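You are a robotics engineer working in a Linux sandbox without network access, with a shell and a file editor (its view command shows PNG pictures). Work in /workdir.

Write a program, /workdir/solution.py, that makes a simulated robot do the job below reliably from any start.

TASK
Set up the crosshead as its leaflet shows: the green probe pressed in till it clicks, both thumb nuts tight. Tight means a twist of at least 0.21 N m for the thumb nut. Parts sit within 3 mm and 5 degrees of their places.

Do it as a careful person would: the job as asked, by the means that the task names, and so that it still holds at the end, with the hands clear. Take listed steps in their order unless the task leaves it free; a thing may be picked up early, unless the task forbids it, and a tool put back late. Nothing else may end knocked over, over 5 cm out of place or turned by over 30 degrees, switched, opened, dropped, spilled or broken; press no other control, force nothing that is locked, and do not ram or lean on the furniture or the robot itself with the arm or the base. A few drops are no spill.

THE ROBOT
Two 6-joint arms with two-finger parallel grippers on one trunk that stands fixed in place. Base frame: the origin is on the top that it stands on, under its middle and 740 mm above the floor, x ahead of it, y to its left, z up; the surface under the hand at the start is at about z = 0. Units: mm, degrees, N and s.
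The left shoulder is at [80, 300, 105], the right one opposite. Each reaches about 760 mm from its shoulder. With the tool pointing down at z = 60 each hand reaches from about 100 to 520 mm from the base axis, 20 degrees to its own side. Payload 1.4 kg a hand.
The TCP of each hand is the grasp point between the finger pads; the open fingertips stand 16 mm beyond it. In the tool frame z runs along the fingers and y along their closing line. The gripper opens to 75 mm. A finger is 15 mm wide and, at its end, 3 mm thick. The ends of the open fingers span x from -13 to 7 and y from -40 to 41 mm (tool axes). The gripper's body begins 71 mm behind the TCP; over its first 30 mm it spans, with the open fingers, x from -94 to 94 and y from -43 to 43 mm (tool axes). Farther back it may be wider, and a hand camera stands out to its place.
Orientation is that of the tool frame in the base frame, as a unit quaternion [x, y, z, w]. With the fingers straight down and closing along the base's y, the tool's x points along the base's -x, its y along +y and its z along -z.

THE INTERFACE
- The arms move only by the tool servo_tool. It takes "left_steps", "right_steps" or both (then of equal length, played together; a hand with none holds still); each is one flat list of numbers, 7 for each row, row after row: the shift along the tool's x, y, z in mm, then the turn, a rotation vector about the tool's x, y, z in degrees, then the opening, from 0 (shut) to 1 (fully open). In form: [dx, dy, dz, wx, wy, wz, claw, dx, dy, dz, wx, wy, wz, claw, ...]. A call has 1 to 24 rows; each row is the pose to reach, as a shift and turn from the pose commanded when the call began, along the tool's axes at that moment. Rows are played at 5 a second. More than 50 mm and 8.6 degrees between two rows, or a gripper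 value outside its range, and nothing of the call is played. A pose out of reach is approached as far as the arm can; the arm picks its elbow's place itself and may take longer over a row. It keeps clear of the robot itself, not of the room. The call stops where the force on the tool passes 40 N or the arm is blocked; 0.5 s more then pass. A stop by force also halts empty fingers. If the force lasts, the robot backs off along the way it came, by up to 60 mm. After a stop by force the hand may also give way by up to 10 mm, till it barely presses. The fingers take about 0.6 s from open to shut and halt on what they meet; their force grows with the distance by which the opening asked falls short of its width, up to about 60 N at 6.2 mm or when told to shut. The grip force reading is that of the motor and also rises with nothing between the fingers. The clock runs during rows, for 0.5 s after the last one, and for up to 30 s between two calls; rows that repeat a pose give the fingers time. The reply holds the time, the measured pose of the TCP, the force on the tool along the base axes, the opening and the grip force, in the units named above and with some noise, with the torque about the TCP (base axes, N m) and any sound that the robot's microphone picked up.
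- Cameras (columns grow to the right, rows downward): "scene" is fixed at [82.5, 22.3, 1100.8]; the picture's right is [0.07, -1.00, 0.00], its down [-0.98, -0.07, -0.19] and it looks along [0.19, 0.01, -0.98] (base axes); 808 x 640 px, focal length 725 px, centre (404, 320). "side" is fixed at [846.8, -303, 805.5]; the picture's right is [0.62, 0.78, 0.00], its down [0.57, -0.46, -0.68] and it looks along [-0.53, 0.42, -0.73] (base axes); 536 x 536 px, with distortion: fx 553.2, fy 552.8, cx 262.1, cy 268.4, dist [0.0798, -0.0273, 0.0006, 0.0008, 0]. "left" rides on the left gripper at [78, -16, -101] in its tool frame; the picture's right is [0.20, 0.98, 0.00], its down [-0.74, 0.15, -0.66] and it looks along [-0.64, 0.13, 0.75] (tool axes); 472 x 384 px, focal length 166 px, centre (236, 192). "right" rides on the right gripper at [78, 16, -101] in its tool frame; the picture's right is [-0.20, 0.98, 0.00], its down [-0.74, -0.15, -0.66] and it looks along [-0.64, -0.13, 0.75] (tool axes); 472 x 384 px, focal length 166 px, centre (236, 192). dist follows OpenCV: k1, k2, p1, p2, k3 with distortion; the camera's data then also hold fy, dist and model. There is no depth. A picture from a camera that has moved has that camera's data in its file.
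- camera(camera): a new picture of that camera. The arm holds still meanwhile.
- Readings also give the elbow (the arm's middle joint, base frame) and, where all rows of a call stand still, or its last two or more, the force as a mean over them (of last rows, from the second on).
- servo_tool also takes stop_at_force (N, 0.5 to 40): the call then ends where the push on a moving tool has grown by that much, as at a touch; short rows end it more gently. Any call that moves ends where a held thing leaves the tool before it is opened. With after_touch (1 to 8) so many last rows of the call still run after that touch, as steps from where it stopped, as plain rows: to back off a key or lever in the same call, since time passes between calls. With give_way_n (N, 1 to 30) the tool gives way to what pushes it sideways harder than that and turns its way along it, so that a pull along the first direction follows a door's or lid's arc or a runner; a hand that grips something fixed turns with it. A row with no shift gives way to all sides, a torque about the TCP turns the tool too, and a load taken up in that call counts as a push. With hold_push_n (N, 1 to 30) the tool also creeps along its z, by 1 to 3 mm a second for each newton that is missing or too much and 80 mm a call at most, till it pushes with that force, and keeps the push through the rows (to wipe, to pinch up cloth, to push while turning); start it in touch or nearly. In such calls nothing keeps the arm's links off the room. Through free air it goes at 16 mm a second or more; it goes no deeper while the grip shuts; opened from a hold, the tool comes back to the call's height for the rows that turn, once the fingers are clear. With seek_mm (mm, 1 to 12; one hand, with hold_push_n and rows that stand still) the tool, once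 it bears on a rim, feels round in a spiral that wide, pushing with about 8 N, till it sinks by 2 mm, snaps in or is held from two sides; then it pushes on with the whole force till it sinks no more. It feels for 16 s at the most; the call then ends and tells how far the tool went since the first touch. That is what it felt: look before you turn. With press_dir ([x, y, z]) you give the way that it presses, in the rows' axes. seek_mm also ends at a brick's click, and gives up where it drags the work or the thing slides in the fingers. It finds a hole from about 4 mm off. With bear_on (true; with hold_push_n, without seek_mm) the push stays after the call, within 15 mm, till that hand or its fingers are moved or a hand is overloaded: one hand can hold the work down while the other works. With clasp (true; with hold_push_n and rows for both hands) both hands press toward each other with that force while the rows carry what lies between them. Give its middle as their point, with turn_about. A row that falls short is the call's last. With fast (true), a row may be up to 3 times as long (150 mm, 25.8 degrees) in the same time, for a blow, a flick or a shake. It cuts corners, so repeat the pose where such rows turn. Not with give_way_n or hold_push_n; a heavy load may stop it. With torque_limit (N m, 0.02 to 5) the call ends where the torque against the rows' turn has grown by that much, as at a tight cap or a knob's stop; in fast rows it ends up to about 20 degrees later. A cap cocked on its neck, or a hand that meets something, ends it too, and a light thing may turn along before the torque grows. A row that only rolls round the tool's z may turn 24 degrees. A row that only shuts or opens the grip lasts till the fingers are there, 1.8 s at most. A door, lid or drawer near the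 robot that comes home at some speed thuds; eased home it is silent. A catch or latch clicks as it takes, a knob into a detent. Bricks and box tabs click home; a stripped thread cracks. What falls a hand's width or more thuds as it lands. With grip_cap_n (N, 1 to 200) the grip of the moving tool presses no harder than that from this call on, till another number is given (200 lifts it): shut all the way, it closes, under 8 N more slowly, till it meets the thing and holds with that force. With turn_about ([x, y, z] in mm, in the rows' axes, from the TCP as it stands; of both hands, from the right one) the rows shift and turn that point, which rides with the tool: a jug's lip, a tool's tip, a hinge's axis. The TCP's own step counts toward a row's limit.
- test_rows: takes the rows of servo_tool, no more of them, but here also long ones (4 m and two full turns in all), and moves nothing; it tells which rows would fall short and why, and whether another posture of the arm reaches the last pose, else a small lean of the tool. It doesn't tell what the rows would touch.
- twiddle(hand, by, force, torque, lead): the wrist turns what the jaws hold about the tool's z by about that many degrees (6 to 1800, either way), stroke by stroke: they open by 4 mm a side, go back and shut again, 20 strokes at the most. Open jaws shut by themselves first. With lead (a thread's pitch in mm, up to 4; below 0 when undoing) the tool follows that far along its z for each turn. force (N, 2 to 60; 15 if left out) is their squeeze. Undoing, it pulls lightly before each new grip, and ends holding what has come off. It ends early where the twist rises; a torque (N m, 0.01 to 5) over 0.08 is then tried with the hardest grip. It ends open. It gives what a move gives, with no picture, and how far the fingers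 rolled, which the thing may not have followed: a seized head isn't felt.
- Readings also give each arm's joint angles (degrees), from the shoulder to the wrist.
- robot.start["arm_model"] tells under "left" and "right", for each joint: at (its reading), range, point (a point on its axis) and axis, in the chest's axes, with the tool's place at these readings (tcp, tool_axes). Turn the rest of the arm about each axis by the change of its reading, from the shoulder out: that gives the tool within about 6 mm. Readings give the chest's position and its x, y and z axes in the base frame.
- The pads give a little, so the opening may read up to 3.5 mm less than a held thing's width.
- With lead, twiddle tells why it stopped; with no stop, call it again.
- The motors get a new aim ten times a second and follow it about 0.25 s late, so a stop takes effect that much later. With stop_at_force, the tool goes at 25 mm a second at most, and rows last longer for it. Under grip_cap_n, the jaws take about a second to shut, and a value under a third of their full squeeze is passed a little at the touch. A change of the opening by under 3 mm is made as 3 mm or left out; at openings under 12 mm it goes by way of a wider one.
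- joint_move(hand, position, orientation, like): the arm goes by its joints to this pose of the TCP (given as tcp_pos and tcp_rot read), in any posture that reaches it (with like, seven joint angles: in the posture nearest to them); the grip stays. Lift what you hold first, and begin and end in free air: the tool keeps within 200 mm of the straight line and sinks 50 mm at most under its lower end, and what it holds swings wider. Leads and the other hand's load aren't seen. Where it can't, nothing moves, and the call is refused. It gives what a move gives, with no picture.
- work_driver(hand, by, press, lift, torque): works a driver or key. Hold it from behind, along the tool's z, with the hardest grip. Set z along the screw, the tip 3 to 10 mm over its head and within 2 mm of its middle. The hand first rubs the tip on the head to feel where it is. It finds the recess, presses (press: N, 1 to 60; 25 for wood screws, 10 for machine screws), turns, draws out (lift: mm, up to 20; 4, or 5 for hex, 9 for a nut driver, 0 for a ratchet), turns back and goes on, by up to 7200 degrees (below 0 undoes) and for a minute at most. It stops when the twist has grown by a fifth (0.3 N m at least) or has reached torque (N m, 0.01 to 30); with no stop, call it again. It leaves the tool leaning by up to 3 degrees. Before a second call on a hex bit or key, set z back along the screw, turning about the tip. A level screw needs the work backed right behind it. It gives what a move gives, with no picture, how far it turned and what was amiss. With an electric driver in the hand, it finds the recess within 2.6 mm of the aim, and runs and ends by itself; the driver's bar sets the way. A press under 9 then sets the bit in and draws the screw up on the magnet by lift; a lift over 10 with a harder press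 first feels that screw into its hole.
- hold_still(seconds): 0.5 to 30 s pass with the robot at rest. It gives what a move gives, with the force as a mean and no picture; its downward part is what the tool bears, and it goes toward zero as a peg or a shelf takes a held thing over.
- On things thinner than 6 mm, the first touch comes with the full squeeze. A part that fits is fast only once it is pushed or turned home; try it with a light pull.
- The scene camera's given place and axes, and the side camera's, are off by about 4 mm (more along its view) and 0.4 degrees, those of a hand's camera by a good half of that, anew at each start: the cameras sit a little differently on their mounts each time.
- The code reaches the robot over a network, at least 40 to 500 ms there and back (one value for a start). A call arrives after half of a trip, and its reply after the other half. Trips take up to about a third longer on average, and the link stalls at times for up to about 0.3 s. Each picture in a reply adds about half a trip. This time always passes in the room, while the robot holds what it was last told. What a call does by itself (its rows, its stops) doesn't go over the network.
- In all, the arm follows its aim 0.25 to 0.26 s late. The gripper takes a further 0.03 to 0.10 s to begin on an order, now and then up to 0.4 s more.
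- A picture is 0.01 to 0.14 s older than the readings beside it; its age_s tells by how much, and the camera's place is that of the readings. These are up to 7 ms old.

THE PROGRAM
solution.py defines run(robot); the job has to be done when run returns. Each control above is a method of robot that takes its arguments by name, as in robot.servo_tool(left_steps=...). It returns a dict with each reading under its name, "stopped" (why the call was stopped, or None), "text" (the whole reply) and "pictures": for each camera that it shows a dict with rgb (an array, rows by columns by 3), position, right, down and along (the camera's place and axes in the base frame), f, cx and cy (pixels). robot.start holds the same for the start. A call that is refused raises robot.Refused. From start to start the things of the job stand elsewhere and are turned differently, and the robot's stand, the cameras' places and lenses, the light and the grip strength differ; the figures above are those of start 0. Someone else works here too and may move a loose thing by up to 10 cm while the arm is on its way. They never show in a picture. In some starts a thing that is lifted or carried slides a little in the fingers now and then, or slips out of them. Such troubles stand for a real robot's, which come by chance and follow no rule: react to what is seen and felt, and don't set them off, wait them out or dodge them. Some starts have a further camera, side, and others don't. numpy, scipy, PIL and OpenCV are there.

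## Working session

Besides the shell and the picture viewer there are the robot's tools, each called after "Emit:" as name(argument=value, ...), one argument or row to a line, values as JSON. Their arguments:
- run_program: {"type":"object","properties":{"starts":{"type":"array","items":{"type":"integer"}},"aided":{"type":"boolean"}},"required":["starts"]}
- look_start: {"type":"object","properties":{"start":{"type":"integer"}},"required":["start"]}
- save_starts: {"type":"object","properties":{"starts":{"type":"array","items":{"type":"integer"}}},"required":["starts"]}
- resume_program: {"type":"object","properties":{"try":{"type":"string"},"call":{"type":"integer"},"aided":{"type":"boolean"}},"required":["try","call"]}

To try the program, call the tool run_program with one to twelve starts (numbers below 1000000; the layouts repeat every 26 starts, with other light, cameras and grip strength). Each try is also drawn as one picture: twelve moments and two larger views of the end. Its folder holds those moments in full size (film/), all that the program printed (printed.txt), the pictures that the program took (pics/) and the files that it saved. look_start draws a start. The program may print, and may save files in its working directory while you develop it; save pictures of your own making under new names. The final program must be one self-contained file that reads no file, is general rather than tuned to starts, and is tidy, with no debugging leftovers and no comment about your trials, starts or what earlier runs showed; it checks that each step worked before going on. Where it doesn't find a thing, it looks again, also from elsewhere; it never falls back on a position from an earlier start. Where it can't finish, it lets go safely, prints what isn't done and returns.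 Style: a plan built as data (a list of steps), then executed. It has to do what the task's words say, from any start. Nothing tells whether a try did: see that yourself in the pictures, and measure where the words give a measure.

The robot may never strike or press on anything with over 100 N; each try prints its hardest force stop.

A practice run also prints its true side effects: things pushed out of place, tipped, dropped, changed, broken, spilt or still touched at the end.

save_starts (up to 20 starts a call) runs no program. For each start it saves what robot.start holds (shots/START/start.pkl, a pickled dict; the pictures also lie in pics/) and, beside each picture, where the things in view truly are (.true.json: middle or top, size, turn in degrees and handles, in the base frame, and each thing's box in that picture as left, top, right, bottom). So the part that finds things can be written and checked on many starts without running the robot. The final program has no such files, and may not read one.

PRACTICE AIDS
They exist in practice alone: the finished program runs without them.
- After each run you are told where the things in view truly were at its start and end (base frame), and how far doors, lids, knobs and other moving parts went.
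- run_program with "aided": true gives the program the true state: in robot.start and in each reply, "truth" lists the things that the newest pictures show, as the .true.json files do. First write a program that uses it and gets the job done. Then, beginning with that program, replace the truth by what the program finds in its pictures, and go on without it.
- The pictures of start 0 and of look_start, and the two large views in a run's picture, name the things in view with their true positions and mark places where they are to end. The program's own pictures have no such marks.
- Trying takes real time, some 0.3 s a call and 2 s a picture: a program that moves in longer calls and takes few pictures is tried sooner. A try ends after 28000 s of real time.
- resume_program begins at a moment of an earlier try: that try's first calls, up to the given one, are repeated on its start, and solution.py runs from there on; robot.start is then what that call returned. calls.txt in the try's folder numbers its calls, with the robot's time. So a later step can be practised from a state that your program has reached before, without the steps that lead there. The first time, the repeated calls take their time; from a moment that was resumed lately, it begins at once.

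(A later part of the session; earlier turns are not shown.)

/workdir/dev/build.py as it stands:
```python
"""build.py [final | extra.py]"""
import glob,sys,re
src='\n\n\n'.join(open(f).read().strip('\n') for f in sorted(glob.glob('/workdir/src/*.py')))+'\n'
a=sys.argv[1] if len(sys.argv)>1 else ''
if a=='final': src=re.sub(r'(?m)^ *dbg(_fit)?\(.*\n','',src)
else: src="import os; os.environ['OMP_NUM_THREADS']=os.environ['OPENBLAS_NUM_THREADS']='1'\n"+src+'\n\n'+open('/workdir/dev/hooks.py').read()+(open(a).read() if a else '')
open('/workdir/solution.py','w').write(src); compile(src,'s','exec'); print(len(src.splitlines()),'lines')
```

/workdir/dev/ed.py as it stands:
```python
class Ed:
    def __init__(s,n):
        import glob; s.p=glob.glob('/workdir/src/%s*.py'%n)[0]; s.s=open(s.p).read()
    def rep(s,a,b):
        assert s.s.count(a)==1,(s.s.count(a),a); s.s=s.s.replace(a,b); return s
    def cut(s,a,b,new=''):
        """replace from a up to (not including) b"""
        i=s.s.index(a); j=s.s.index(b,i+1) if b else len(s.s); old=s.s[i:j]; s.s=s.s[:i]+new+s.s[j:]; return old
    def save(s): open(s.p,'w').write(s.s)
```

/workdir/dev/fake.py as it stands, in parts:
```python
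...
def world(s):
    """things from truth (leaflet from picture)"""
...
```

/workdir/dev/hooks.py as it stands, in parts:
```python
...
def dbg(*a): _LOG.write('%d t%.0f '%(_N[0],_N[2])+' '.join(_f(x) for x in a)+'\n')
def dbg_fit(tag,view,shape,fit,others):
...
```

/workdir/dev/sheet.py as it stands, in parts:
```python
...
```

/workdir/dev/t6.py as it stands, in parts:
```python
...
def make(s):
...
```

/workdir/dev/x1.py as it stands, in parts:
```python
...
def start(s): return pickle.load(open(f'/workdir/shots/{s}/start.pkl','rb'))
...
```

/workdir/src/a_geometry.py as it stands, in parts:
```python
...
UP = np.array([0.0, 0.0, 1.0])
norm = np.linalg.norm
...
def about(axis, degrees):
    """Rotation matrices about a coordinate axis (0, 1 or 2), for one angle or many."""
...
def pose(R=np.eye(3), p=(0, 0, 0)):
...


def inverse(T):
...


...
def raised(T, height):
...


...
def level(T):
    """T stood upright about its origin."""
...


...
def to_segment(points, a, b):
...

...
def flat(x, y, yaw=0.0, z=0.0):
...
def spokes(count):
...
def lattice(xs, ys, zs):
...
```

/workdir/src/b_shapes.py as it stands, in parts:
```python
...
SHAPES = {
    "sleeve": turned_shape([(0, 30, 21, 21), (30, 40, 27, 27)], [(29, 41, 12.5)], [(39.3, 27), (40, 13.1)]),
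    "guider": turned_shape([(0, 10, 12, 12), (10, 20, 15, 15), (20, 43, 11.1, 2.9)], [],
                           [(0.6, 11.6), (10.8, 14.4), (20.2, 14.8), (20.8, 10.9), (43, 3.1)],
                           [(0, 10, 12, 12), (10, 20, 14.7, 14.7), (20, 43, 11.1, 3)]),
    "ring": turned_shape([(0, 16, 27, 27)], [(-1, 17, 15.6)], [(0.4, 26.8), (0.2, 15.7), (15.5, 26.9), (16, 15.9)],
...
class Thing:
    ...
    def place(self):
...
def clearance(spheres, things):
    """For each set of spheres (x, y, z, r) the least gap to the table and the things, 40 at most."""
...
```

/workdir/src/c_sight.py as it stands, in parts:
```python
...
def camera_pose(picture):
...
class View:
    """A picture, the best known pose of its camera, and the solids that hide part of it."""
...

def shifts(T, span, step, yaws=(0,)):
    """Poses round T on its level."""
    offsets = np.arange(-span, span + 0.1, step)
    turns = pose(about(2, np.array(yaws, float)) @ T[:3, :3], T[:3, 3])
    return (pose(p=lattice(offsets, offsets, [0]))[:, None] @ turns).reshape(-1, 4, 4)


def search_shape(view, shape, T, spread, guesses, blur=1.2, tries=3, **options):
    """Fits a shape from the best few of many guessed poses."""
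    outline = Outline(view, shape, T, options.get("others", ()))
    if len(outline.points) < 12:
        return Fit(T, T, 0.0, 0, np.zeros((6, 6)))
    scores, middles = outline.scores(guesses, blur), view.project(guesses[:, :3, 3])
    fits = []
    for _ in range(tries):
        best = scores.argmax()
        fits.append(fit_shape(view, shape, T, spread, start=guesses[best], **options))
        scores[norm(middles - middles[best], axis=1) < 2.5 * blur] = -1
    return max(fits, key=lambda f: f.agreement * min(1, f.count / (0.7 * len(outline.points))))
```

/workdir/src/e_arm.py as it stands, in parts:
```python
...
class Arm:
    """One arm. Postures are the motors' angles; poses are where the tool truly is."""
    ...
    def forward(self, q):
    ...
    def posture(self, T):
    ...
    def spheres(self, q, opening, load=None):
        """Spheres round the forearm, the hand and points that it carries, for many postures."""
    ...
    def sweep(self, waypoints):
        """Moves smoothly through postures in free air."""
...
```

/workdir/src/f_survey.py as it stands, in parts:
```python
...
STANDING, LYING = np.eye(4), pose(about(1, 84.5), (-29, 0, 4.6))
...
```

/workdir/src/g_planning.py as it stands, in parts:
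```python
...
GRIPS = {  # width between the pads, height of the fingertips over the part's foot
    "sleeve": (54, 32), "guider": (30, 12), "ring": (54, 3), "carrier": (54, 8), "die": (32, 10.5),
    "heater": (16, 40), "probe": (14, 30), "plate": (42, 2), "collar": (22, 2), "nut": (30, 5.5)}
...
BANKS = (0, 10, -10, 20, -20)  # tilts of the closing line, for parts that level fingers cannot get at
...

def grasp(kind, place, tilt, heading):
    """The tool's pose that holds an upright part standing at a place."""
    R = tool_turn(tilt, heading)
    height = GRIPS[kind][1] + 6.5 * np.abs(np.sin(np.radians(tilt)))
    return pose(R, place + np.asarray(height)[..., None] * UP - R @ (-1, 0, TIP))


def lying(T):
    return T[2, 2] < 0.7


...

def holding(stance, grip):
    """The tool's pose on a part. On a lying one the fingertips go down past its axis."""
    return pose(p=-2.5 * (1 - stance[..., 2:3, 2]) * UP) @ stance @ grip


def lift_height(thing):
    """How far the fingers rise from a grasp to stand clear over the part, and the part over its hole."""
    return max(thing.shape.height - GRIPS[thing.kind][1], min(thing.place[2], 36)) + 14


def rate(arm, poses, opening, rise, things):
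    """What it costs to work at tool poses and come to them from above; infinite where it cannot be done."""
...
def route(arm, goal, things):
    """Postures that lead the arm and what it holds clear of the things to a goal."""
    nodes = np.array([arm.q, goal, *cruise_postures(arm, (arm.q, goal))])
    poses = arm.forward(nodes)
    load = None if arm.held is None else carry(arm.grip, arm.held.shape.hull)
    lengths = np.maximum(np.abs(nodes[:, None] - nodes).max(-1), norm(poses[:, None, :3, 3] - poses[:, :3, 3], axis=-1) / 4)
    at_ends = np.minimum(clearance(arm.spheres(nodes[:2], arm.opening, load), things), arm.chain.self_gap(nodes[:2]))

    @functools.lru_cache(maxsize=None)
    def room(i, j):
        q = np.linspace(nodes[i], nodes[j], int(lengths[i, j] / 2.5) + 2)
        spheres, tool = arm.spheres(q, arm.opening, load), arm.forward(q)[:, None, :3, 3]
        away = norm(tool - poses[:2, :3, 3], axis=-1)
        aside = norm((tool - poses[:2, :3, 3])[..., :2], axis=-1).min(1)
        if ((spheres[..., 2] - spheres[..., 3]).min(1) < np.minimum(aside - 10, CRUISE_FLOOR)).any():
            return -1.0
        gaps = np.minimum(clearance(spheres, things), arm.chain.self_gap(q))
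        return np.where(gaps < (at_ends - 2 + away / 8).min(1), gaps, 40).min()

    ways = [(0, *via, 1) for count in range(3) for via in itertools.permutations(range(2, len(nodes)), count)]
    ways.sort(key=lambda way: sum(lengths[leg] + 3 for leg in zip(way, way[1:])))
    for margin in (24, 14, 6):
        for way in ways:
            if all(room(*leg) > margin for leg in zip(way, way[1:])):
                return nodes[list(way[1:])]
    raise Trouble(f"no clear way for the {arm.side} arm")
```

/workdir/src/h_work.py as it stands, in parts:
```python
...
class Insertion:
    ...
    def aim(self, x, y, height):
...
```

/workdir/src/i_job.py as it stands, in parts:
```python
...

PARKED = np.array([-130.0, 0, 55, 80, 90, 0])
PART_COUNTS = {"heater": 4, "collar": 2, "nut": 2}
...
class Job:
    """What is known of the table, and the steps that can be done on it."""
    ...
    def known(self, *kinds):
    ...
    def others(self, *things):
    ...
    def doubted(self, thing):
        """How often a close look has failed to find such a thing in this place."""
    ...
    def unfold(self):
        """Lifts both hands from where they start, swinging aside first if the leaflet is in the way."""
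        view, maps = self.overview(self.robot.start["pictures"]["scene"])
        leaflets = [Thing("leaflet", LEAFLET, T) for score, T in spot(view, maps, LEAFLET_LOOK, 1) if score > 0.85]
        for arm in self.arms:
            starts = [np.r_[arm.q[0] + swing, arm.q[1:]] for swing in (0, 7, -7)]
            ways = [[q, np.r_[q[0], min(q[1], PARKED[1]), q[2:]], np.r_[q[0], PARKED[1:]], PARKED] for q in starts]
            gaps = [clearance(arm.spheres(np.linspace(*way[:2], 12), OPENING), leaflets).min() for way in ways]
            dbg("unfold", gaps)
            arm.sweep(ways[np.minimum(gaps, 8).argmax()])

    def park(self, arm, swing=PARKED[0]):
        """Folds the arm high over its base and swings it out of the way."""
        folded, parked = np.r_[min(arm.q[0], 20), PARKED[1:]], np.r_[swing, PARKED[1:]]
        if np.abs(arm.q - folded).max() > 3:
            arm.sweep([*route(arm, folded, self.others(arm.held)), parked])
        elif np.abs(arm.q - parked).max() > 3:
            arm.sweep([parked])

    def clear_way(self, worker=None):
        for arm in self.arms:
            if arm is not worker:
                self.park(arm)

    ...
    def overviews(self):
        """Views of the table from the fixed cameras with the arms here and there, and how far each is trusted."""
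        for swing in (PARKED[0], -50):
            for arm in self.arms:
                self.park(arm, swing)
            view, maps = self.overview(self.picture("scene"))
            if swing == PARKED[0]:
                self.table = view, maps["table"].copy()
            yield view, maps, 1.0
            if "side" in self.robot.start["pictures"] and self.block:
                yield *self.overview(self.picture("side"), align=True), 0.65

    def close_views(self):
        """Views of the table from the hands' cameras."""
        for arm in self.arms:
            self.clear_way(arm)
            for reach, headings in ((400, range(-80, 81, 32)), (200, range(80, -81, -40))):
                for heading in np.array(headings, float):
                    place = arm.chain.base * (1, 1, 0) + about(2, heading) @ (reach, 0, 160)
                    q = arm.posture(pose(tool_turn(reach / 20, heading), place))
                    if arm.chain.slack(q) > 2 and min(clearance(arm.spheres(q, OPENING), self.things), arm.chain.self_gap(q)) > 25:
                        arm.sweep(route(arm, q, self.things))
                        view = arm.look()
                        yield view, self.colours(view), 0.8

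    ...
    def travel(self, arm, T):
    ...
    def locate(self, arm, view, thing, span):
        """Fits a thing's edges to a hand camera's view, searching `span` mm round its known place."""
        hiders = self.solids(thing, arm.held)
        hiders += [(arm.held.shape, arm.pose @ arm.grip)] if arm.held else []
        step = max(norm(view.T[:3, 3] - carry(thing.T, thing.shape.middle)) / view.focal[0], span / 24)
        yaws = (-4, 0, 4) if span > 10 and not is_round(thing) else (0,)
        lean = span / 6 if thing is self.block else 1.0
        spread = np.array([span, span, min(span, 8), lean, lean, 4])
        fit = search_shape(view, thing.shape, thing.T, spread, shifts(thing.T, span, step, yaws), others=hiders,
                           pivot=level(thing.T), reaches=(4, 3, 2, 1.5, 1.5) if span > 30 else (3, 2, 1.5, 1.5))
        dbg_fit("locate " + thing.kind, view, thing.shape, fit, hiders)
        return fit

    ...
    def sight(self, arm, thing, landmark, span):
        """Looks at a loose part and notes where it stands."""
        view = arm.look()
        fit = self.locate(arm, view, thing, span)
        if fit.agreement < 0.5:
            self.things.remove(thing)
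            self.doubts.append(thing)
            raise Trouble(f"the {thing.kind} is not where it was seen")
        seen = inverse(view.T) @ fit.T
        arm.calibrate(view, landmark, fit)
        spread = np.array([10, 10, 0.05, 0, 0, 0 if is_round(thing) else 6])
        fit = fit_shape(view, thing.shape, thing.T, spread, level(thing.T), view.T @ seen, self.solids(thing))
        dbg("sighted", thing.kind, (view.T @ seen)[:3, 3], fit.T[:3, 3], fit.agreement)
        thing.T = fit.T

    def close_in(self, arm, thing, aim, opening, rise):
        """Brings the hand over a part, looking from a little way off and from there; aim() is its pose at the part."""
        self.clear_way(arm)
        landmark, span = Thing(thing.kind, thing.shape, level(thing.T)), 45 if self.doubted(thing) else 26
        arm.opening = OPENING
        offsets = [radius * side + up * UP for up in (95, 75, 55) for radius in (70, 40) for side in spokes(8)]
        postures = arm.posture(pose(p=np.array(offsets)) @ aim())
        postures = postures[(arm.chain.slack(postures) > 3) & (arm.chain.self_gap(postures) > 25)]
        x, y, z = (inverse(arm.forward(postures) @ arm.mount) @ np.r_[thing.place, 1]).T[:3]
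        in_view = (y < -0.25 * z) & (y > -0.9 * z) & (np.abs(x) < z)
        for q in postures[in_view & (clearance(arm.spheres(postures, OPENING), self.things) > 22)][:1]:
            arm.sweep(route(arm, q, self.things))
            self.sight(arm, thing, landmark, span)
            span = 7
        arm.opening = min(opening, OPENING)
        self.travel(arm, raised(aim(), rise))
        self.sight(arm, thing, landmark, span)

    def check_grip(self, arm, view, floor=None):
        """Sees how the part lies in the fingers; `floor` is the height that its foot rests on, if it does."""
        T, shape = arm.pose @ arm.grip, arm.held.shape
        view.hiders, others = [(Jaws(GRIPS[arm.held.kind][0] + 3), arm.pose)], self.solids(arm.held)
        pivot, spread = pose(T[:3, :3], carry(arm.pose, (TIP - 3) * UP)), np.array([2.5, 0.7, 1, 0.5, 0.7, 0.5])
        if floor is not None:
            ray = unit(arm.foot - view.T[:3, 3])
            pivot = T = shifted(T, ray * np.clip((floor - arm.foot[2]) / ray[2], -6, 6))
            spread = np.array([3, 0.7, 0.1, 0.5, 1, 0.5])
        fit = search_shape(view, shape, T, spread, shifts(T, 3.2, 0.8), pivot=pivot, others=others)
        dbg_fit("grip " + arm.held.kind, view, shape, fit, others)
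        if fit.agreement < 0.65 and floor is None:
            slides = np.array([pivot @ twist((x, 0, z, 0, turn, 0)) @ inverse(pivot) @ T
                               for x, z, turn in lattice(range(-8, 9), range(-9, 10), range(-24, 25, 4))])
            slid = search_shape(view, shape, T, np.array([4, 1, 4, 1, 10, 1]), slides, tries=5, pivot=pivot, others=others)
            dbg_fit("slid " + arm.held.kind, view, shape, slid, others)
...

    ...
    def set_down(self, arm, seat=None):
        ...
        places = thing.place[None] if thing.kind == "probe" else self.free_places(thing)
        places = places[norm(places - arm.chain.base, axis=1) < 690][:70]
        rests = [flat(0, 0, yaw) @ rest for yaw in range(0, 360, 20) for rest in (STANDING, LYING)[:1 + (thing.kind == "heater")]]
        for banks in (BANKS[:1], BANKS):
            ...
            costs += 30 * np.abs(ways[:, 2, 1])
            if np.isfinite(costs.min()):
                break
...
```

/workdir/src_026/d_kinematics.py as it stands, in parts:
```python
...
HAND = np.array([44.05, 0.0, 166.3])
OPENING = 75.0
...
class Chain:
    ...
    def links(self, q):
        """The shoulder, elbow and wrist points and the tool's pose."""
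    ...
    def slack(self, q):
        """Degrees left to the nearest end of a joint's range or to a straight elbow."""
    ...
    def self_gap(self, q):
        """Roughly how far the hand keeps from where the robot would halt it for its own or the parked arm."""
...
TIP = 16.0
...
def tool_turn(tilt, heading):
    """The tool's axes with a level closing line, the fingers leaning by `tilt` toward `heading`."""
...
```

View /workdir/tmp/a.png

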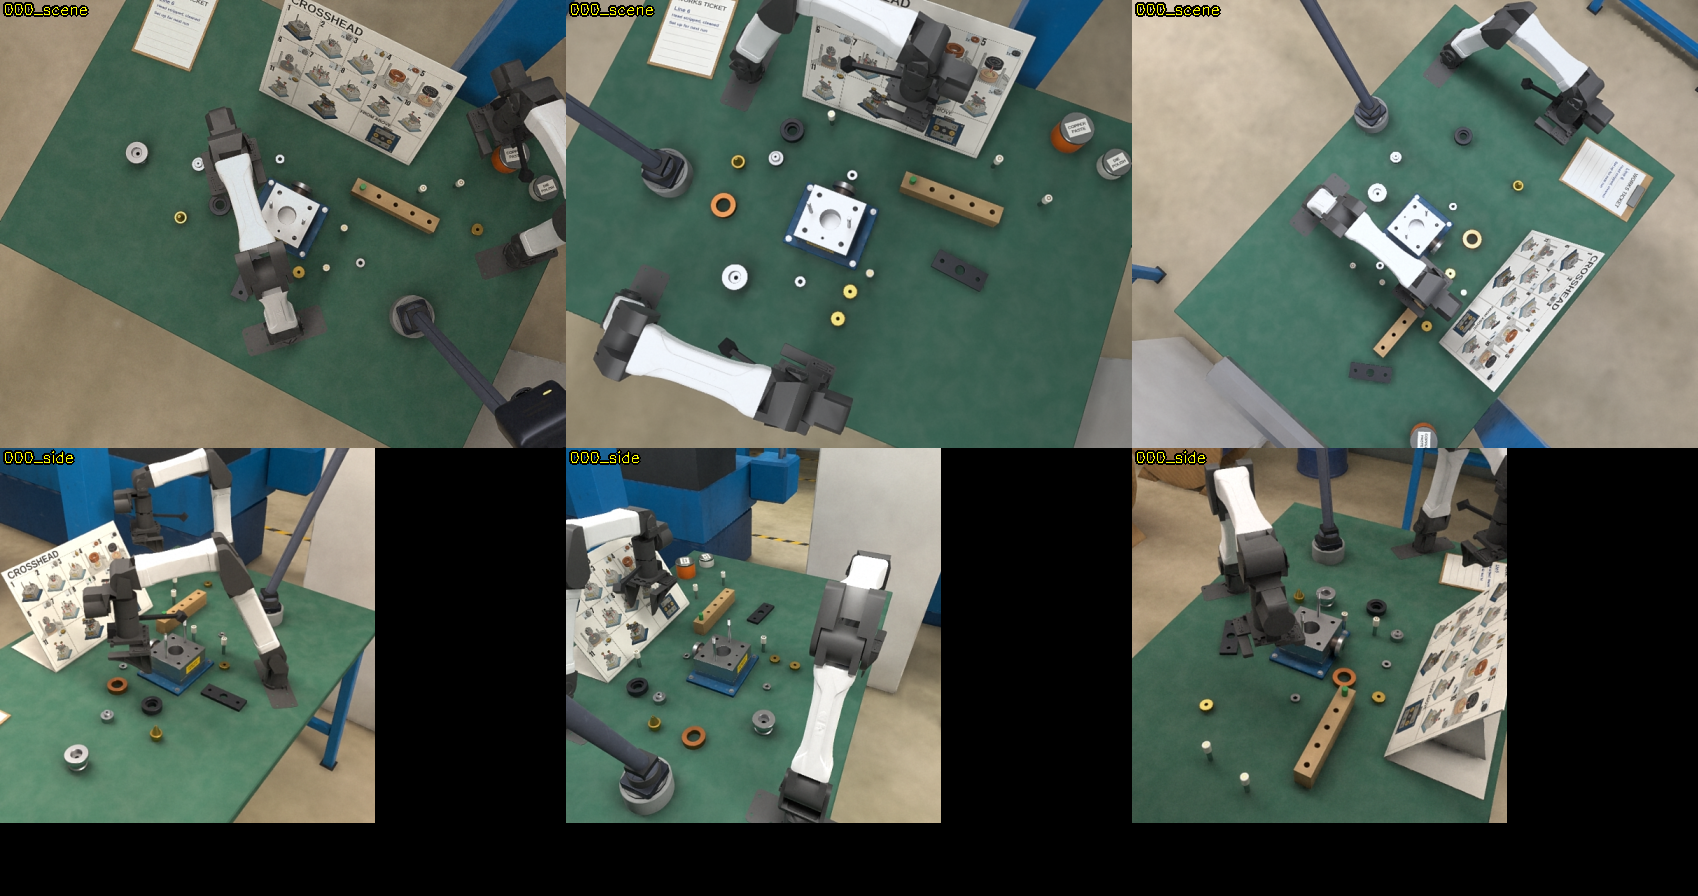

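```bash
cd /workdir; grep -E "locate block|calibrated" runs/031_start19/log.txt | cut -c1-230; cd dev; python sheet.py 5 1 ../runs/031_start19/f00{1,2,3,4,5,6,7}.jpg ../runs/031_start6/f01{5,6,7,8}.jpg ../runs/031_start14/f01{3,4}.jpg ../runs/031_start19/f02{0,1}.jpg
```

```text
15 t50 #1 locate block agree 0.23 n 203
17 t54 #2 locate block agree 0.41 n 243
19 t57 #3 locate block agree 0.30 n 258
21 t61 #4 locate block agree 0.33 n 247
23 t64 #5 locate block agree 0.37 n 270
25 t68 #6 locate block agree 0.98 n 207
25 t68 calibrated right True [-0.94 -0.01  1.13  2.23  0.83 -1.26] [-0.03  1.5   0.67  0.01 -1.12 -0.04] [ 1.39 -2.51  0.7  -0.   -0.05 -0.24] [ 78.    17.96 -97.7 ]
33 t96 #7 locate block agree 0.95 n 211
33 t96 calibrated right True [-0.16  0.03  1.29  3.26  1.17 -0.05] [-0.04  1.39  0.98 -0.55 -0.57 -0.02] [ 7.52 -1.95  2.03  0.07 -0.01 -0.04] [ 77.89  17.81 -97.51]
35 t99 #8 locate block agree 0.95 n 201
35 t99 calibrated right True [ 0.1  -0.68  1.51  3.57  1.21  0.29] [-0.24  1.37  0.77 -0.29 -0.88  0.12] [10.91 -1.85 -1.06 -0.4  -0.22  0.03] [ 77.74  17.73 -97.64]
37 t102 #9 locate block agree 0.95 n 235
37 t102 calibrated right True [0.37 0.15 0.22 4.28 1.12 0.87] [-0.22  0.42  0.31 -0.28 -1.13  0.18] [15.27 -5.21 -2.64 -0.59 -0.61  0.09] [ 77.76  17.8  -97.61]
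39 t105 #10 locate block agree 0.96 n 234
39 t105 calibrated right True [0.43 0.14 0.29 4.33 1.18 0.82] [-0.14  0.35  0.17 -0.3  -1.16  0.32] [15.91 -4.57 -1.7  -0.46 -0.51  0.11] [ 77.72  17.82 -97.64]
41 t108 #11 locate block agree 0.89 n 228
41 t108 calibrated right True [0.39 0.2  0.06 4.61 1.16 0.88] [-0.14  0.32  0.2  -0.28 -1.2   0.4 ] [16.27 -3.88 -2.93 -0.43 -0.62  0.1 ] [ 77.73  17.7  -97.66]
43 t111 #12 locate block agree 0.97 n 184
43 t111 calibrated right True [ 0.38  0.27 -0.03  4.66  1.17  0.87] [-0.13  0.3   0.23 -0.29 -1.18  0.39] [16.06 -3.87 -2.98 -0.42 -0.63  0.1 ] [ 77.75  17.71 -97.64]
47 t127 #13 locate block agree 0.96 n 215
47 t127 calibrated left True [-0.39  0.52 -0.19  1.06 -3.23  1.52] [ 0.    1.46  0.79 -0.02 -1.26  0.01] [ 1.53  2.52  4.33 -0.55  0.17  0.1 ] [  80.13  -20.65 -102.16]
49 t132 #14 locate block agree 0.61 n 213
49 t132 calibrated left True [-1.35  0.72 -0.72  1.99 -4.03  0.15] [-0.15  1.9   0.77 -0.58 -0.01  0.41] [ 6.73 -3.39  3.37 -1.04 -0.12  0.34] [  80.3   -20.94 -101.96]
51 t135 #15 locate block agree 0.95 n 228
51 t135 calibrated left True [-1.31  0.89  0.42  0.98 -4.23  0.11] [ 0.    2.46 -0.24 -0.48 -0.01  0.38] [ 4.77 -2.14  6.65 -0.93 -0.16  0.33] [  80.33  -21.3  -101.86]
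53 t138 #16 locate block agree 0.90 n 266
53 t138 calibrated left True [-1.08  1.22 -0.12  1.03 -4.65  0.69] [-0.12  2.23  0.64 -0.32 -0.14  0.3 ] [ 3.98  3.24  1.56 -0.21 -0.43  0.27] [  80.47  -21.4  -101.74]
55 t142 #17 locate block agree 0.94 n 267
55 t142 calibrated left True [-1.15  1.03 -0.06  1.11 -4.51  0.65] [-0.01  2.03  0.64 -0.99 -0.16  0.43] [ 4.48  2.    2.98 -0.34 -0.36  0.29] [  80.54  -21.11 -101.74]
57 t145 #18 locate block agree 0.88 n 266
57 t145 calibrated left True [-1.35  0.85 -0.19  1.23 -4.7   0.53] [-0.22  1.8   0.58 -0.98 -0.63  0.08] [ 4.83  2.    1.17 -0.22 -0.43  0.34] [  80.62  -21.01 -101.7 ]
```

View /workdir/tmp/a.png

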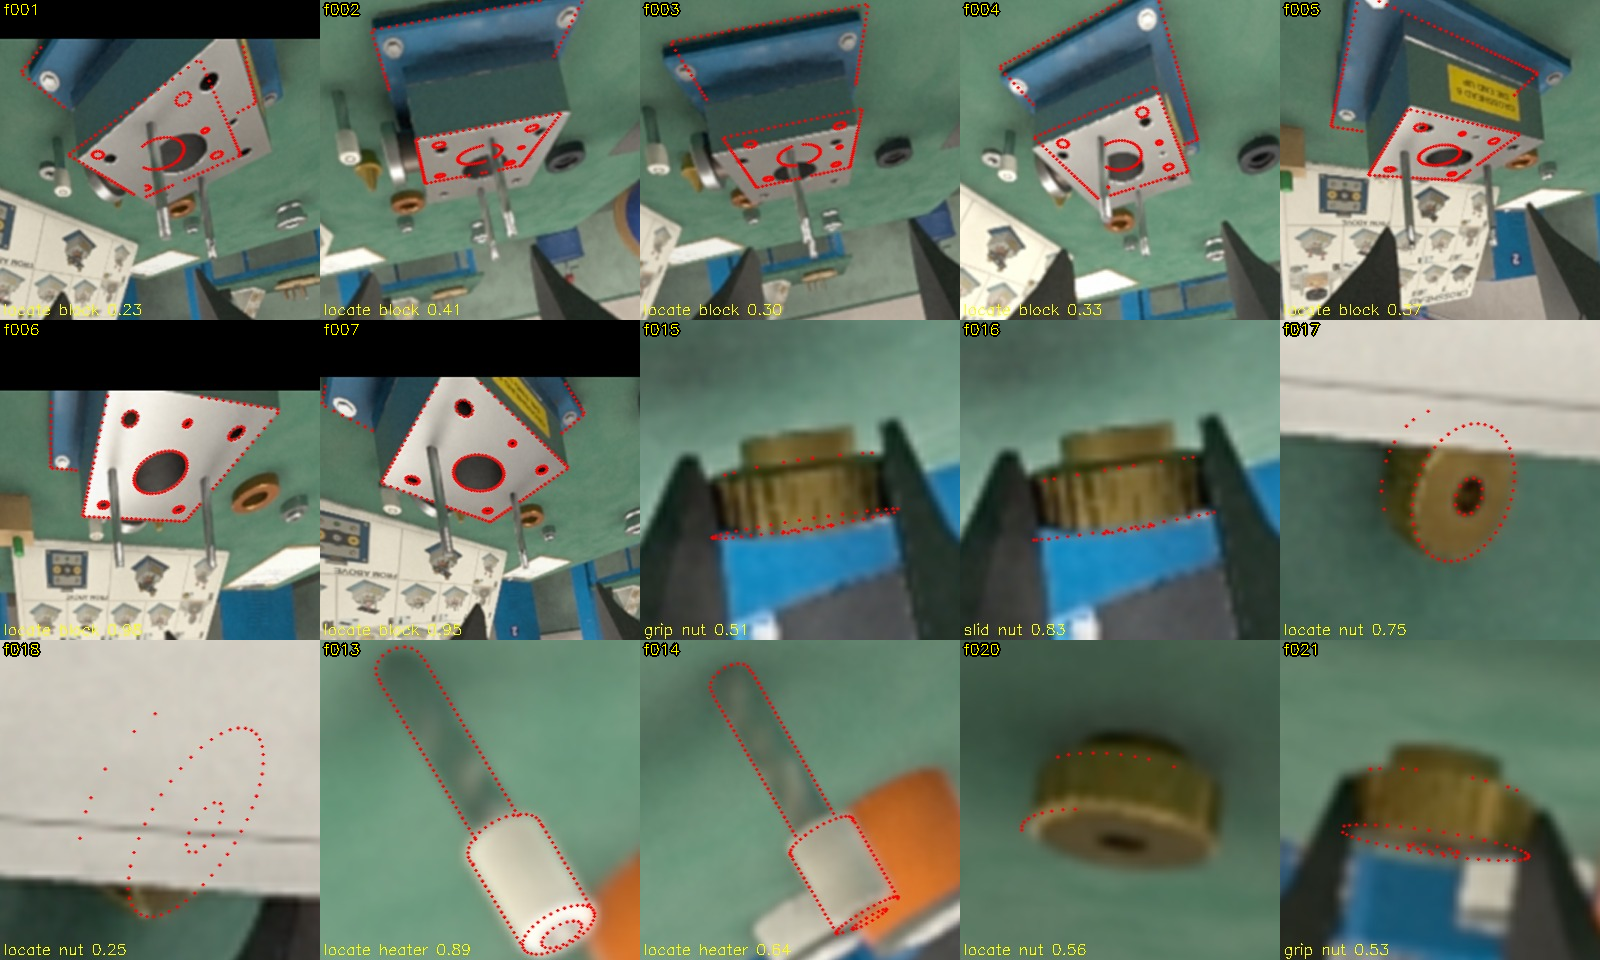

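```bash
cd /workdir/dev; cat > /tmp/e.py <<'EOF'
from ed import Ed
e=Ed('c_')
e.cut("def shifts(","def search_shape",'''def shifts(T, span, step, yaws=(0,), plane=np.eye(4)):
    """Poses round T, shifted along the x and y axes of a plane."""
    offsets = np.arange(-span, span + 0.1, step)
    turns = pose(about(2, np.array(yaws, float)) @ T[:3, :3], T[:3, 3])
    return (pose(p=lattice(offsets, offsets, [0]) @ plane[:3, :3].T)[:, None] @ turns).reshape(-1, 4, 4)


''')
e.save()
e=Ed('g_')
e.cut("def grasp(","def lying(",'''def grasp(kind, place, tilt, heading):
    """The tool's pose that holds an upright part standing at a place. Leaning fingers reach past its axis."""
    R, t = tool_turn(tilt, heading), np.radians(np.asarray(tilt, float))[..., None]
    past = 6.5 * np.sign(t) * (np.cos(t) - np.cos(2 * t)) * about(2, heading)[..., 0]
    return pose(R, place + past + (GRIPS[kind][1] + 6.5 * np.abs(np.sin(t))) * UP - R @ (-1, 0, TIP))


''')
e.cut("def holding(","def lift_height(",'''def holding(stance, grip):
    """The tool's pose on a part, with the fingertips kept off the table."""
    T = stance @ grip
    lowest = (T[..., 2, :] @ np.array([(-6, 0, TIP, 1), (6.5, 0, TIP, 1)]).T).min(-1)
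    return pose(p=np.maximum(2 - lowest, 0)[..., None] * UP) @ T


''')
e.rep('''    """Postures that lead the arm and what it holds clear of the things to a goal."""''','''    """Postures that lead the arm and what it holds to a goal, clear of the things and no farther out than needed."""''')
e.rep('''
    @functools.lru_cache''','''    farthest = max(norm((poses[:2, :3, 3] - arm.chain.base)[:, :2], axis=1).max() + 30, 360)

    @functools.lru_cache''')
e.rep('''            return -1.0
''','''            return -1.0
        if norm((tool - arm.chain.base)[..., :2], axis=-1).max() > farthest:
            return -1.0
''')
e.save()
e=Ed('i_')
e.rep("PARKED = np.array([-130.0, 0, 55, 80, 90, 0])","PARKED = np.array([0.0, -15, 57, -30, 90, 0])  # upright over the base, clear of the table and of the room")
e.cut("            ways = [[q, np.r_[q[0], min","            gaps = [clearance",'''            ways = [[q, np.r_[q[0], -20, q[2:]], PARKED] for q in starts]
''')
e.cut("    def park(self","    def clear_way",'''    def park(self, arm, swing=0):
        parked = np.r_[swing, PARKED[1:]]
        if np.abs(arm.q - parked).max() > 3:
            arm.sweep(route(arm, parked, self.others(arm.held)))

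''')
e.rep("for swing in (PARKED[0], -50):","for swing in (0, -45):")
e.rep("if swing == PARKED[0]:","if not swing:")
e.rep('''                    if arm.chain.slack(q) > 2 and min(clearance(arm.spheres(q, OPENING), self.things), arm.chain.self_gap(q)) > 25:
''','''                    if arm.chain.slack(q) < 2 or norm((place - self.block.place)[:2]) > 420:
                        continue
                    if min(clearance(arm.spheres(q, OPENING), self.things), arm.chain.self_gap(q)) > 25:
''')
e.cut("        lean = span / 6 if thing is self.block","        dbg_fit(\"locate",'''        if thing is self.block:
            spread, plane = np.array([span] * 3 + [span / 6] * 2 + [4]), view.T
        else:
            spread, plane = np.array([span, span, min(span, 8), 1, 1, 4]), np.eye(4)
        fit = search_shape(view, thing.shape, thing.T, spread, shifts(thing.T, span, step, yaws, plane), others=hiders,
                           pivot=level(thing.T), reaches=(4, 3, 2, 1.5, 1.5) if span > 30 else (3, 2, 1.5, 1.5))
''')
e.rep("spread = np.array([10, 10, 0.05, 0, 0,","spread = np.array([10, 10, 0.3, 0, 0,")
e.rep("        thing.T = fit.T\n","        thing.T = raised(fit.T, thing.place[2] - fit.T[2, 3])\n")
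e.cut("    def close_in(","    def check_grip(",'''    def in_sight(self, arm, q, thing):
        """Whether the hand's camera has a free view of a thing, for many postures."""
        cameras, top = arm.forward(q) @ arm.mount, thing.place + 15 * UP
        x, y, z = (inverse(cameras) @ np.r_[thing.place, 1]).T[:3]
        rays = top + np.linspace(0.1, 1, 15)[:, None] * (cameras[:, None, :3, 3] - top)
        free = clearance(np.concatenate([rays, 0 * rays[..., :1]], -1), self.known("leaflet", "block")) > 3
        return (y > -0.9 * z) & (np.abs(x) < z) & (free | (thing.place[2] > 30)), y < -0.25 * z

    def close_in(self, arm, thing, aim, opening, rise):
        """Brings the hand over a part, looking from a little way off and from there; aim() is its pose at the part."""
        self.clear_way(arm)
        landmark, span = Thing(thing.kind, thing.shape, level(thing.T)), 45 if self.doubted(thing) else 26
        arm.opening = OPENING
        offsets = [radius * side + up * UP for up in (95, 75, 55) for radius in (70, 40) for side in spokes(8)]
        postures = arm.posture(pose(p=np.array(offsets)) @ aim())
        postures = postures[(arm.chain.slack(postures) > 3) & (arm.chain.self_gap(postures) > 25)]
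        free, off_fingers = self.in_sight(arm, postures, thing)
        for q in postures[free & off_fingers & (clearance(arm.spheres(postures, OPENING), self.things) > 22)][:1]:
            arm.sweep(route(arm, q, self.things))
            self.sight(arm, thing, landmark, span)
            span = 7
        arm.opening = min(opening, OPENING)
        self.travel(arm, raised(aim(), rise))
        if span > 7 or self.in_sight(arm, arm.q[None], thing)[0].all():
            self.sight(arm, thing, landmark, span)

''')
e.cut("        rests = [flat(0, 0, yaw) @ rest","            if np.isfinite(costs.min())",'''        rests = (STANDING, LYING, LYING @ flat(0, 0, 180)) if thing.kind == "heater" else (STANDING,)
        rests = (pose(about(2, np.arange(0, 360, 20.0)))[:, None] @ rests).reshape(-1, 1, 4, 4)
        for leans in (np.zeros((1, 3)), lattice(BANKS[:3], BANKS, [0])):
            ways = rests @ pose(Rotation.from_rotvec(leans, degrees=True).as_matrix())
            stands = pose(p=places[:, None, None]) @ ways
            costs = rate(arm, stands @ inverse(arm.grip), GRIPS[thing.kind][0] + 8, rise, self.others(thing))
            costs += norm(leans, axis=1) / 2
''')
e.rep("places = places[norm(places - arm.chain.base, axis=1) < 690][:70]","places = places[norm(places - arm.chain.base, axis=1) < 690][:60]")
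e.save()
EOF
PYTHONPATH=. python /tmp/e.py;  cd ..; python dev/build.py; cd dev; cat > t31.py <<'EOF'
from t6 import *
for s in range(26):
    job=make(s); S=start(s); P=S['pictures']['scene']; v=View(P,camera_pose(P)); out=[]
    job.things=[t for t in job.things]
    for arm in job.arms:
        q0=arm.q.copy(); W=np.vstack([np.linspace(a,b,20) for a,b in ((q0,np.r_[q0[0],-20,q0[2:]]),(np.r_[q0[0],-20,q0[2:]],PARKED))])
        sp=arm.spheres(W,75); out.append('gap %d r %d self %d'%(clearance(sp,[t for t in job.things if t.kind!='base']).min(),(norm((sp[...,:3]-arm.chain.base)[...,:2],axis=-1)+sp[...,3]).max(),arm.chain.self_gap(W).min()))
        arm.q=PARKED
    for t in job.things:
        if t.kind in SHAPES or t.kind in('block','rack'):
            for arm in job.arms:
                sh,el,_,_=arm.chain.links(arm.q); sp=np.array([*arm.spheres(arm.q,75),*((*p,50) for p in np.linspace(sh,el,6))])
                d=(to_segment(sp[:,:3],t.place,v.T[:3,3])-sp[:,3]).min()
                if d<10: out.append('HID %s %d'%(t.kind,d))
    print(s,v.T[:3,3].round(),*out)
print(job.arms[0].forward(PARKED))
EOF
python t31.py
```

```text
1985 lines
0 [  82.   22. 1101.] gap 40 r 442 self 78 gap 40 r 443 self 72
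1 [  19. -114. 1052.] gap 40 r 441 self 77 gap 40 r 442 self 71
2 [  57.  -77. 1167.] gap 40 r 442 self 83 gap 40 r 444 self 75
3 [  44.  -17. 1106.] gap 40 r 441 self 78 gap 40 r 443 self 72
4 [ 480. -359. 1559.] gap 40 r 442 self 79 gap 38 r 444 self 74
5 [ 156.  289. 1512.] gap 35 r 442 self 75 gap 40 r 385 self 60 HID block 5 HID plate -12 HID heater 4 HID nut -8
6 [ 232. -357. 1162.] gap 31 r 442 self 77 gap 25 r 443 self 72 HID block -17 HID guider -8
7 [ 143.  500. 1427.] gap 36 r 443 self 75 gap 38 r 385 self 60 HID block 5 HID rack -12 HID plate -19 HID collar -21 HID heater -9 HID nut -11 HID nut -5
8 [ -43.  386. 1444.] gap 36 r 440 self 71 gap 40 r 442 self 69 HID block -32 HID collar -10 HID collar -27 HID heater -16 HID heater -10 HID heater 2 HID nut 3 HID nut -18 HID probe -15
9 [  88. -204. 1054.] gap 40 r 441 self 82 gap 40 r 444 self 73 HID collar 8
10 [  96. -367. 1094.] gap 40 r 385 self 60 gap 25 r 444 self 72 HID block -13 HID rack 4 HID sleeve -18 HID guider -19 HID ring -2 HID carrier -16 HID die -14 HID plate -3 HID collar -2 HID collar -2 HID heater -4 HID heater -15 HID nut -7 HID probe -19
11 [ 781. -123. 1443.] gap 40 r 442 self 83 gap 39 r 443 self 72
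12 [  84.    0. 1127.] gap 26 r 441 self 78 gap 40 r 444 self 72
13 [ 499. -176. 1140.] gap 19 r 442 self 73 gap 40 r 444 self 72
14 [  93. -203. 1127.] gap 39 r 385 self 60 gap 25 r 444 self 73 HID guider 2 HID collar -5 HID heater -6 HID heater -8
15 [  -5. -171. 1106.] gap 40 r 442 self 80 gap 40 r 443 self 72
16 [ 104. -103. 1080.] gap 40 r 442 self 79 gap 40 r 444 self 73
17 [ -75.   96. 1444.] gap 24 r 442 self 79 gap 40 r 443 self 73 HID ring 9 HID carrier -2
lying [114.0, -136.0, 7.0] [[   0.03   -0.99    0.1 ]
 [ 105.42 -120.63    4.6 ]]
18 [ -10.  179. 1125.] gap 40 r 441 self 78 gap 40 r 444 self 73
19 [  86.  189. 1174.] gap 21 r 442 self 81 gap 40 r 444 self 75 HID sleeve -6 HID guider 8 HID ring -10 HID carrier -17 HID die -3
20 [ 502.  292. 1418.] gap -11 r 443 self 80 gap 25 r 443 self 73
21 [  18. -292. 1122.] gap 40 r 442 self 77 gap 40 r 450 self 149 HID block -3 HID rack -12 HID sleeve -30 HID ring -17 HID plate -8 HID heater -13 HID heater -31 HID heater -17 HID nut -18 HID nut 3 HID probe -12
22 [ 105.   85. 1093.] gap 40 r 441 self 78 gap 40 r 444 self 73
23 [  72.  345. 1035.] gap 26 r 441 self 78 gap 40 r 443 self 73 HID block -31 HID rack -6 HID ring -13 HID carrier -11 HID die 2 HID plate -5 HID collar -11 HID collar -9 HID heater -12 HID heater -5 HID heater 1 HID nut -9 HID nut -13 HID probe -20
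24 [-223.  145. 1437.] gap 34 r 441 self 74 gap 40 r 443 self 69 HID guider -32 HID carrier -28 HID die -10
25 [ -10.  361. 1449.] gap 26 r 441 self 78 gap 40 r 444 self 73 HID block -23 HID ring 2 HID die -5 HID collar -24 HID heater 3 HID heater 9 HID nut 0 HID nut 7 HID probe 2
[[  0.98   0.     0.2  218.63]
 [  0.     1.     0.   300.  ]
 [ -0.2    0.     0.98 809.68]
 [  0.     0.     0.     1.  ]]
```

```bash
cd /workdir/dev; cat > t32.py <<'EOF'
from t6 import *
job=make(0); arm=job.arms[0]; res=[]
for l,e,w in itertools.product(range(-50,0,3),range(60,150,4),range(30,86,5)):
    q=np.array([0,l,e,w,90,0.]); sp=arm.spheres(q,75); r=(norm((sp[:,:3]-arm.chain.base)[:,:2],axis=-1)+sp[:,3]).max()
    T=arm.forward(q); yj=(T[:3,3]-T[:3,:3]@HAND)[0]-60
    if arm.chain.self_gap(q)>22 and (sp[:,2]-sp[:,3]).min()>170 and yj>70: res.append((r,l,e,w,(sp[:,2]-sp[:,3]).min(),(sp[:,2]+sp[:,3]).max(),arm.chain.self_gap(q),yj))
print(np.array(sorted(res)[:12]).round())
C=np.array(sorted(res)[0][1:4],float)
opts={'up':PARKED,**{'c%d'%s:np.r_[s,C,90,0] for s in (-60,-90,-120,-145)},'old':np.array([-130.,0,55,80,90,0])}
W={s:world(s)[0] for s in range(26)}
tot={k:[] for k in opts}; both={}
for s in range(104):
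    S=start(s); eye=np.array(S['pictures']['scene']['position']); P=np.array([t.place for t in W[s%26] if t.kind in SHAPES or t.kind in('block','rack')]); hid={}
    for k,q in opts.items():
        h=[]
        for arm in job.arms:
            sh,el,_,_=arm.chain.links(q); sp=np.array([*arm.spheres(q,75),*((*p,45) for p in np.linspace(sh,el,6))])
            h.append(np.array([(to_segment(sp[:,:3],p,eye)-sp[:,3]).min()<8 for p in P]))
        hid[k]=h[0]|h[1]; tot[k].append(hid[k].sum())
    for a,b in itertools.combinations(opts,2): both.setdefault((a,b),[]).append((hid[a]&hid[b]).sum())
for k,v in {**tot,**both}.items(): print(k,sum(v),np.count_nonzero(v),max(v))
EOF
python t32.py
```

```text
[[196. -38.  96.  85. 260. 542.  49.  74.]
 [198. -38. 112.  85. 181. 486.  27. 100.]
 [199. -38. 100.  85. 240. 529.  45.  83.]
 [200. -38. 108.  85. 200. 501.  33.  96.]
 [200. -38. 104.  85. 220. 515.  39.  90.]
 [202. -35.  88.  85. 272. 565.  57.  74.]
 [204. -41. 100.  80. 254. 530.  53.  71.]
 [204. -41. 104.  80. 235. 517.  47.  79.]
 [204. -41. 104.  85. 226. 517.  39.  74.]
 [204. -41. 108.  80. 214. 503.  40.  86.]
 [204. -41. 108.  85. 206. 503.  33.  80.]
 [204. -41. 112.  80. 193. 488.  33.  92.]]
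lying [114.0, -136.0, 7.0] [[   0.03   -0.99    0.1 ]
 [ 105.42 -120.63    4.6 ]]
up 280 46 14
c-60 27 18 3
c-90 22 16 3
c-120 95 65 6
c-145 89 69 4
old 3 3 1
('up', 'c-60') 10 9 2
('up', 'c-90') 7 6 2
('up', 'c-120') 26 21 3
('up', 'c-145') 30 23 3
('up', 'old') 2 2 1
('c-60', 'c-90') 8 6 2
('c-60', 'c-120') 7 6 2
('c-60', 'c-145') 7 6 2
('c-60', 'old') 3 3 1
('c-90', 'c-120') 19 14 3
('c-90', 'c-145') 14 12 2
('c-90', 'old') 3 3 1
('c-120', 'c-145') 57 48 4
('c-120', 'old') 3 3 1
('c-145', 'old') 3 3 1
```

```bash
cd /workdir/dev; cat > /tmp/e.py <<'EOF'
from ed import Ed
e=Ed('i_')
e.rep("PARKED = np.array([0.0, -15, 57, -30, 90, 0])  # upright over the base, clear of the table and of the room",
'''PARKED = np.array([0.0, -15, 57, -30, 90, 0])  # upright over the base, out of the other arm's way
FOLDED = [np.array([swing, -35, 88, 84, 90, 0.0]) for swing in (-75, -140, 0)]  # close over the base, hiding little''')
e.cut("            ways = [[q, np.r_[q[0], -20","            dbg(\"unfold\"",'''            ways = [[q, np.r_[q[0], -20, q[2:]], np.r_[q[0], FOLDED[0][1:]], FOLDED[0]] for q in starts]
            gaps = [clearance(arm.spheres(np.linspace(*way[:2], 20), OPENING), leaflets).min() for way in ways]
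''')
e.cut("    def park(self","    def clear_way",'''    def park(self, arm, posture=PARKED):
        if np.abs(arm.q - posture).max() > 4:
            arm.sweep(route(arm, posture, self.others(arm.held)))

''')
e.rep("for swing in (0, -45):","for posture in FOLDED:")
e.rep("self.park(arm, swing)","self.park(arm, posture)")
e.rep("if not swing:","if posture is FOLDED[0]:")
e.rep('''if "side" in self.robot.start["pictures"] and self.block:''','''if "side" in self.robot.start["pictures"] and self.block and posture is FOLDED[1]:''')
e.rep("if np.abs(arm.q - PARKED)[1:].max() < 4:","if arm.pose[2, 3] > 270 and not arm.held:")
e.save()
EOF
PYTHONPATH=. python /tmp/e.py;  cd ..; python dev/build.py; cd dev; cat > t31.py <<'EOF'
from t6 import *
W={s:world(s)[0] for s in range(26)}
for s in range(104):
    class R: start=start(s); Refused=KeyError
    job=Job(R); out=[]; T=[t for t in W[s%26] if t.kind!='base']
    def sweep(arm,way):
        c=[arm.q,*way]; Q=np.vstack([np.linspace(a,b,20) for a,b in zip(c,c[1:])]); sp=arm.spheres(Q,75)
        out.append((int(clearance(sp,T).min()),int((norm((sp[...,:3]-arm.chain.base)[...,:2],axis=-1)+sp[...,3]).max()),int(arm.chain.self_gap(Q).min()),len(way))); arm.q=way[-1]
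    Arm.sweep=sweep; job.unfold(); job.things=W[s%26]
    for p in (*FOLDED,PARKED,FOLDED[0],PARKED):
        for a in job.arms: job.park(a,p)
    if s<2 or min(o[0] for o in out)<15: print(s,*out)
EOF
python t31.py
```

```text
1985 lines
lying [114.0, -136.0, 7.0] [[   0.03   -0.99    0.1 ]
 [ 105.42 -120.63    4.6 ]]
0 (40, 442, 59, 4) (40, 443, 59, 4) (40, 203, 59, 1) (40, 203, 59, 1) (40, 203, 59, 1) (40, 203, 59, 1) (40, 307, 59, 1) (40, 307, 59, 1) (40, 307, 59, 1) (40, 307, 59, 1) (40, 307, 59, 1) (40, 307, 59, 1)
1 (40, 441, 59, 4) (40, 442, 59, 4) (40, 203, 59, 1) (40, 203, 59, 1) (40, 203, 59, 1) (40, 203, 59, 1) (40, 307, 59, 1) (40, 307, 59, 1) (40, 307, 59, 1) (40, 307, 59, 1) (40, 307, 59, 1) (40, 307, 59, 1)
20 (6, 443, 59, 4) (25, 443, 59, 4) (40, 203, 59, 1) (40, 203, 59, 1) (40, 203, 59, 1) (40, 203, 59, 1) (40, 307, 59, 1) (40, 307, 59, 1) (40, 307, 59, 1) (40, 307, 59, 1) (40, 307, 59, 1) (40, 307, 59, 1)
46 (6, 442, 59, 4) (25, 444, 59, 4) (40, 203, 59, 1) (40, 203, 59, 1) (40, 203, 59, 1) (40, 203, 59, 1) (40, 307, 59, 1) (40, 307, 59, 1) (40, 307, 59, 1) (40, 307, 59, 1) (40, 307, 59, 1) (40, 307, 59, 1)
72 (6, 442, 59, 4) (24, 443, 59, 4) (40, 203, 59, 1) (40, 203, 59, 1) (40, 203, 59, 1) (40, 203, 59, 1) (40, 307, 59, 1) (40, 307, 59, 1) (40, 307, 59, 1) (40, 307, 59, 1) (40, 307, 59, 1) (40, 307, 59, 1)
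98 (6, 442, 59, 4) (25, 443, 59, 4) (40, 203, 59, 1) (40, 203, 59, 1) (40, 203, 59, 1) (40, 203, 59, 1) (40, 307, 59, 1) (40, 307, 59, 1) (40, 307, 59, 1) (40, 307, 59, 1) (40, 307, 59, 1) (40, 307, 59, 1)
```

```bash
cd /workdir/dev; (python t6.py $(seq 0 2 25) > /tmp/a.txt & python t6.py $(seq 1 2 25) > /tmp/b.txt; wait); sort -n /tmp/a.txt /tmp/b.txt
```

```text
 [ 105.42 -120.63    4.6 ]]
0 9s l5/160 l10/160
lying [114.0, -136.0, 7.0] [[   0.03   -0.99    0.1 ]
1 10s hea:L60*(13) l5/160 l10/160
2 10s l5/160 l10/160
3 10s l5/160 l15/140
4 12s gui:L-33(17) r5/160 r0/160
5 13s RELAY sleeveL35(4) to[280. 450.   0.] l5/160 l0/160
6 34s RELAY nutR48(12) to[ 250. -300.    0.] RAKE right [-0.91 -0.42] RAKE right [-0.99 -0.16] RAKE right [-0.99 -0.16] RELAY nutR40(17) to[ 250. -300.    0.] r5/160 r5/160
7 14s RELAY sleeveL35(4) to[460. 450.   0.] l5/160 l0/160
8 18s col:L-20(14) l0/160 l0/160
9 10s gui:L5(16) l5/160 l10/160
10 12s r5/160 r5/160
11 20s RELAY sleeveL10(0) to[190.   0.   0.] gui:L-33(17) col:R48(14) r5/160 r0/160
12 14s RELAY plateL3*(16) to[280. 480.   0.] l0/160 l0/160
13 32s RELAY heaterL68*(22) to[302. 229.   5.] hea:R-40(14) pro:R60*(12) RELAY plateL45*(9) to[ 190. -150.    0.] l15/130 l25/110
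14 21s RELAY heaterR63*(21) to[247. -70.   5.] RELAY plateR-13*(23) to[190. -30.   0.] r5/160 r5/160
15 13s l5/160 l10/160
16 15s l5/160 l10/160
17 18s RELAY sleeveL30(3) to[160. 150.   0.] die:L-10(12) pla:L10(12) l0/160 l0/160
18 30s RELAY heaterL130(5) to[258. 109.   5.] nut:R-10(13) r5/160 r0/160
19 40s nut:L45(13) RAKE right [-0.89 -0.46] RELAY nutR50(17) to[160. 180.   0.] l0/160 l0/160
20 14s r5/160 r5/160
21 13s rin:R5(13) pla:R-7(14) r5/160 r0/160
22 13s l5/160 l10/160
23 13s l0/160 l0/160
24 12s l0/160 l0/160
25 12s l0/160 l0/160
```

```bash
cd /workdir; python dev/build.py
```

```text
1985 lines
```

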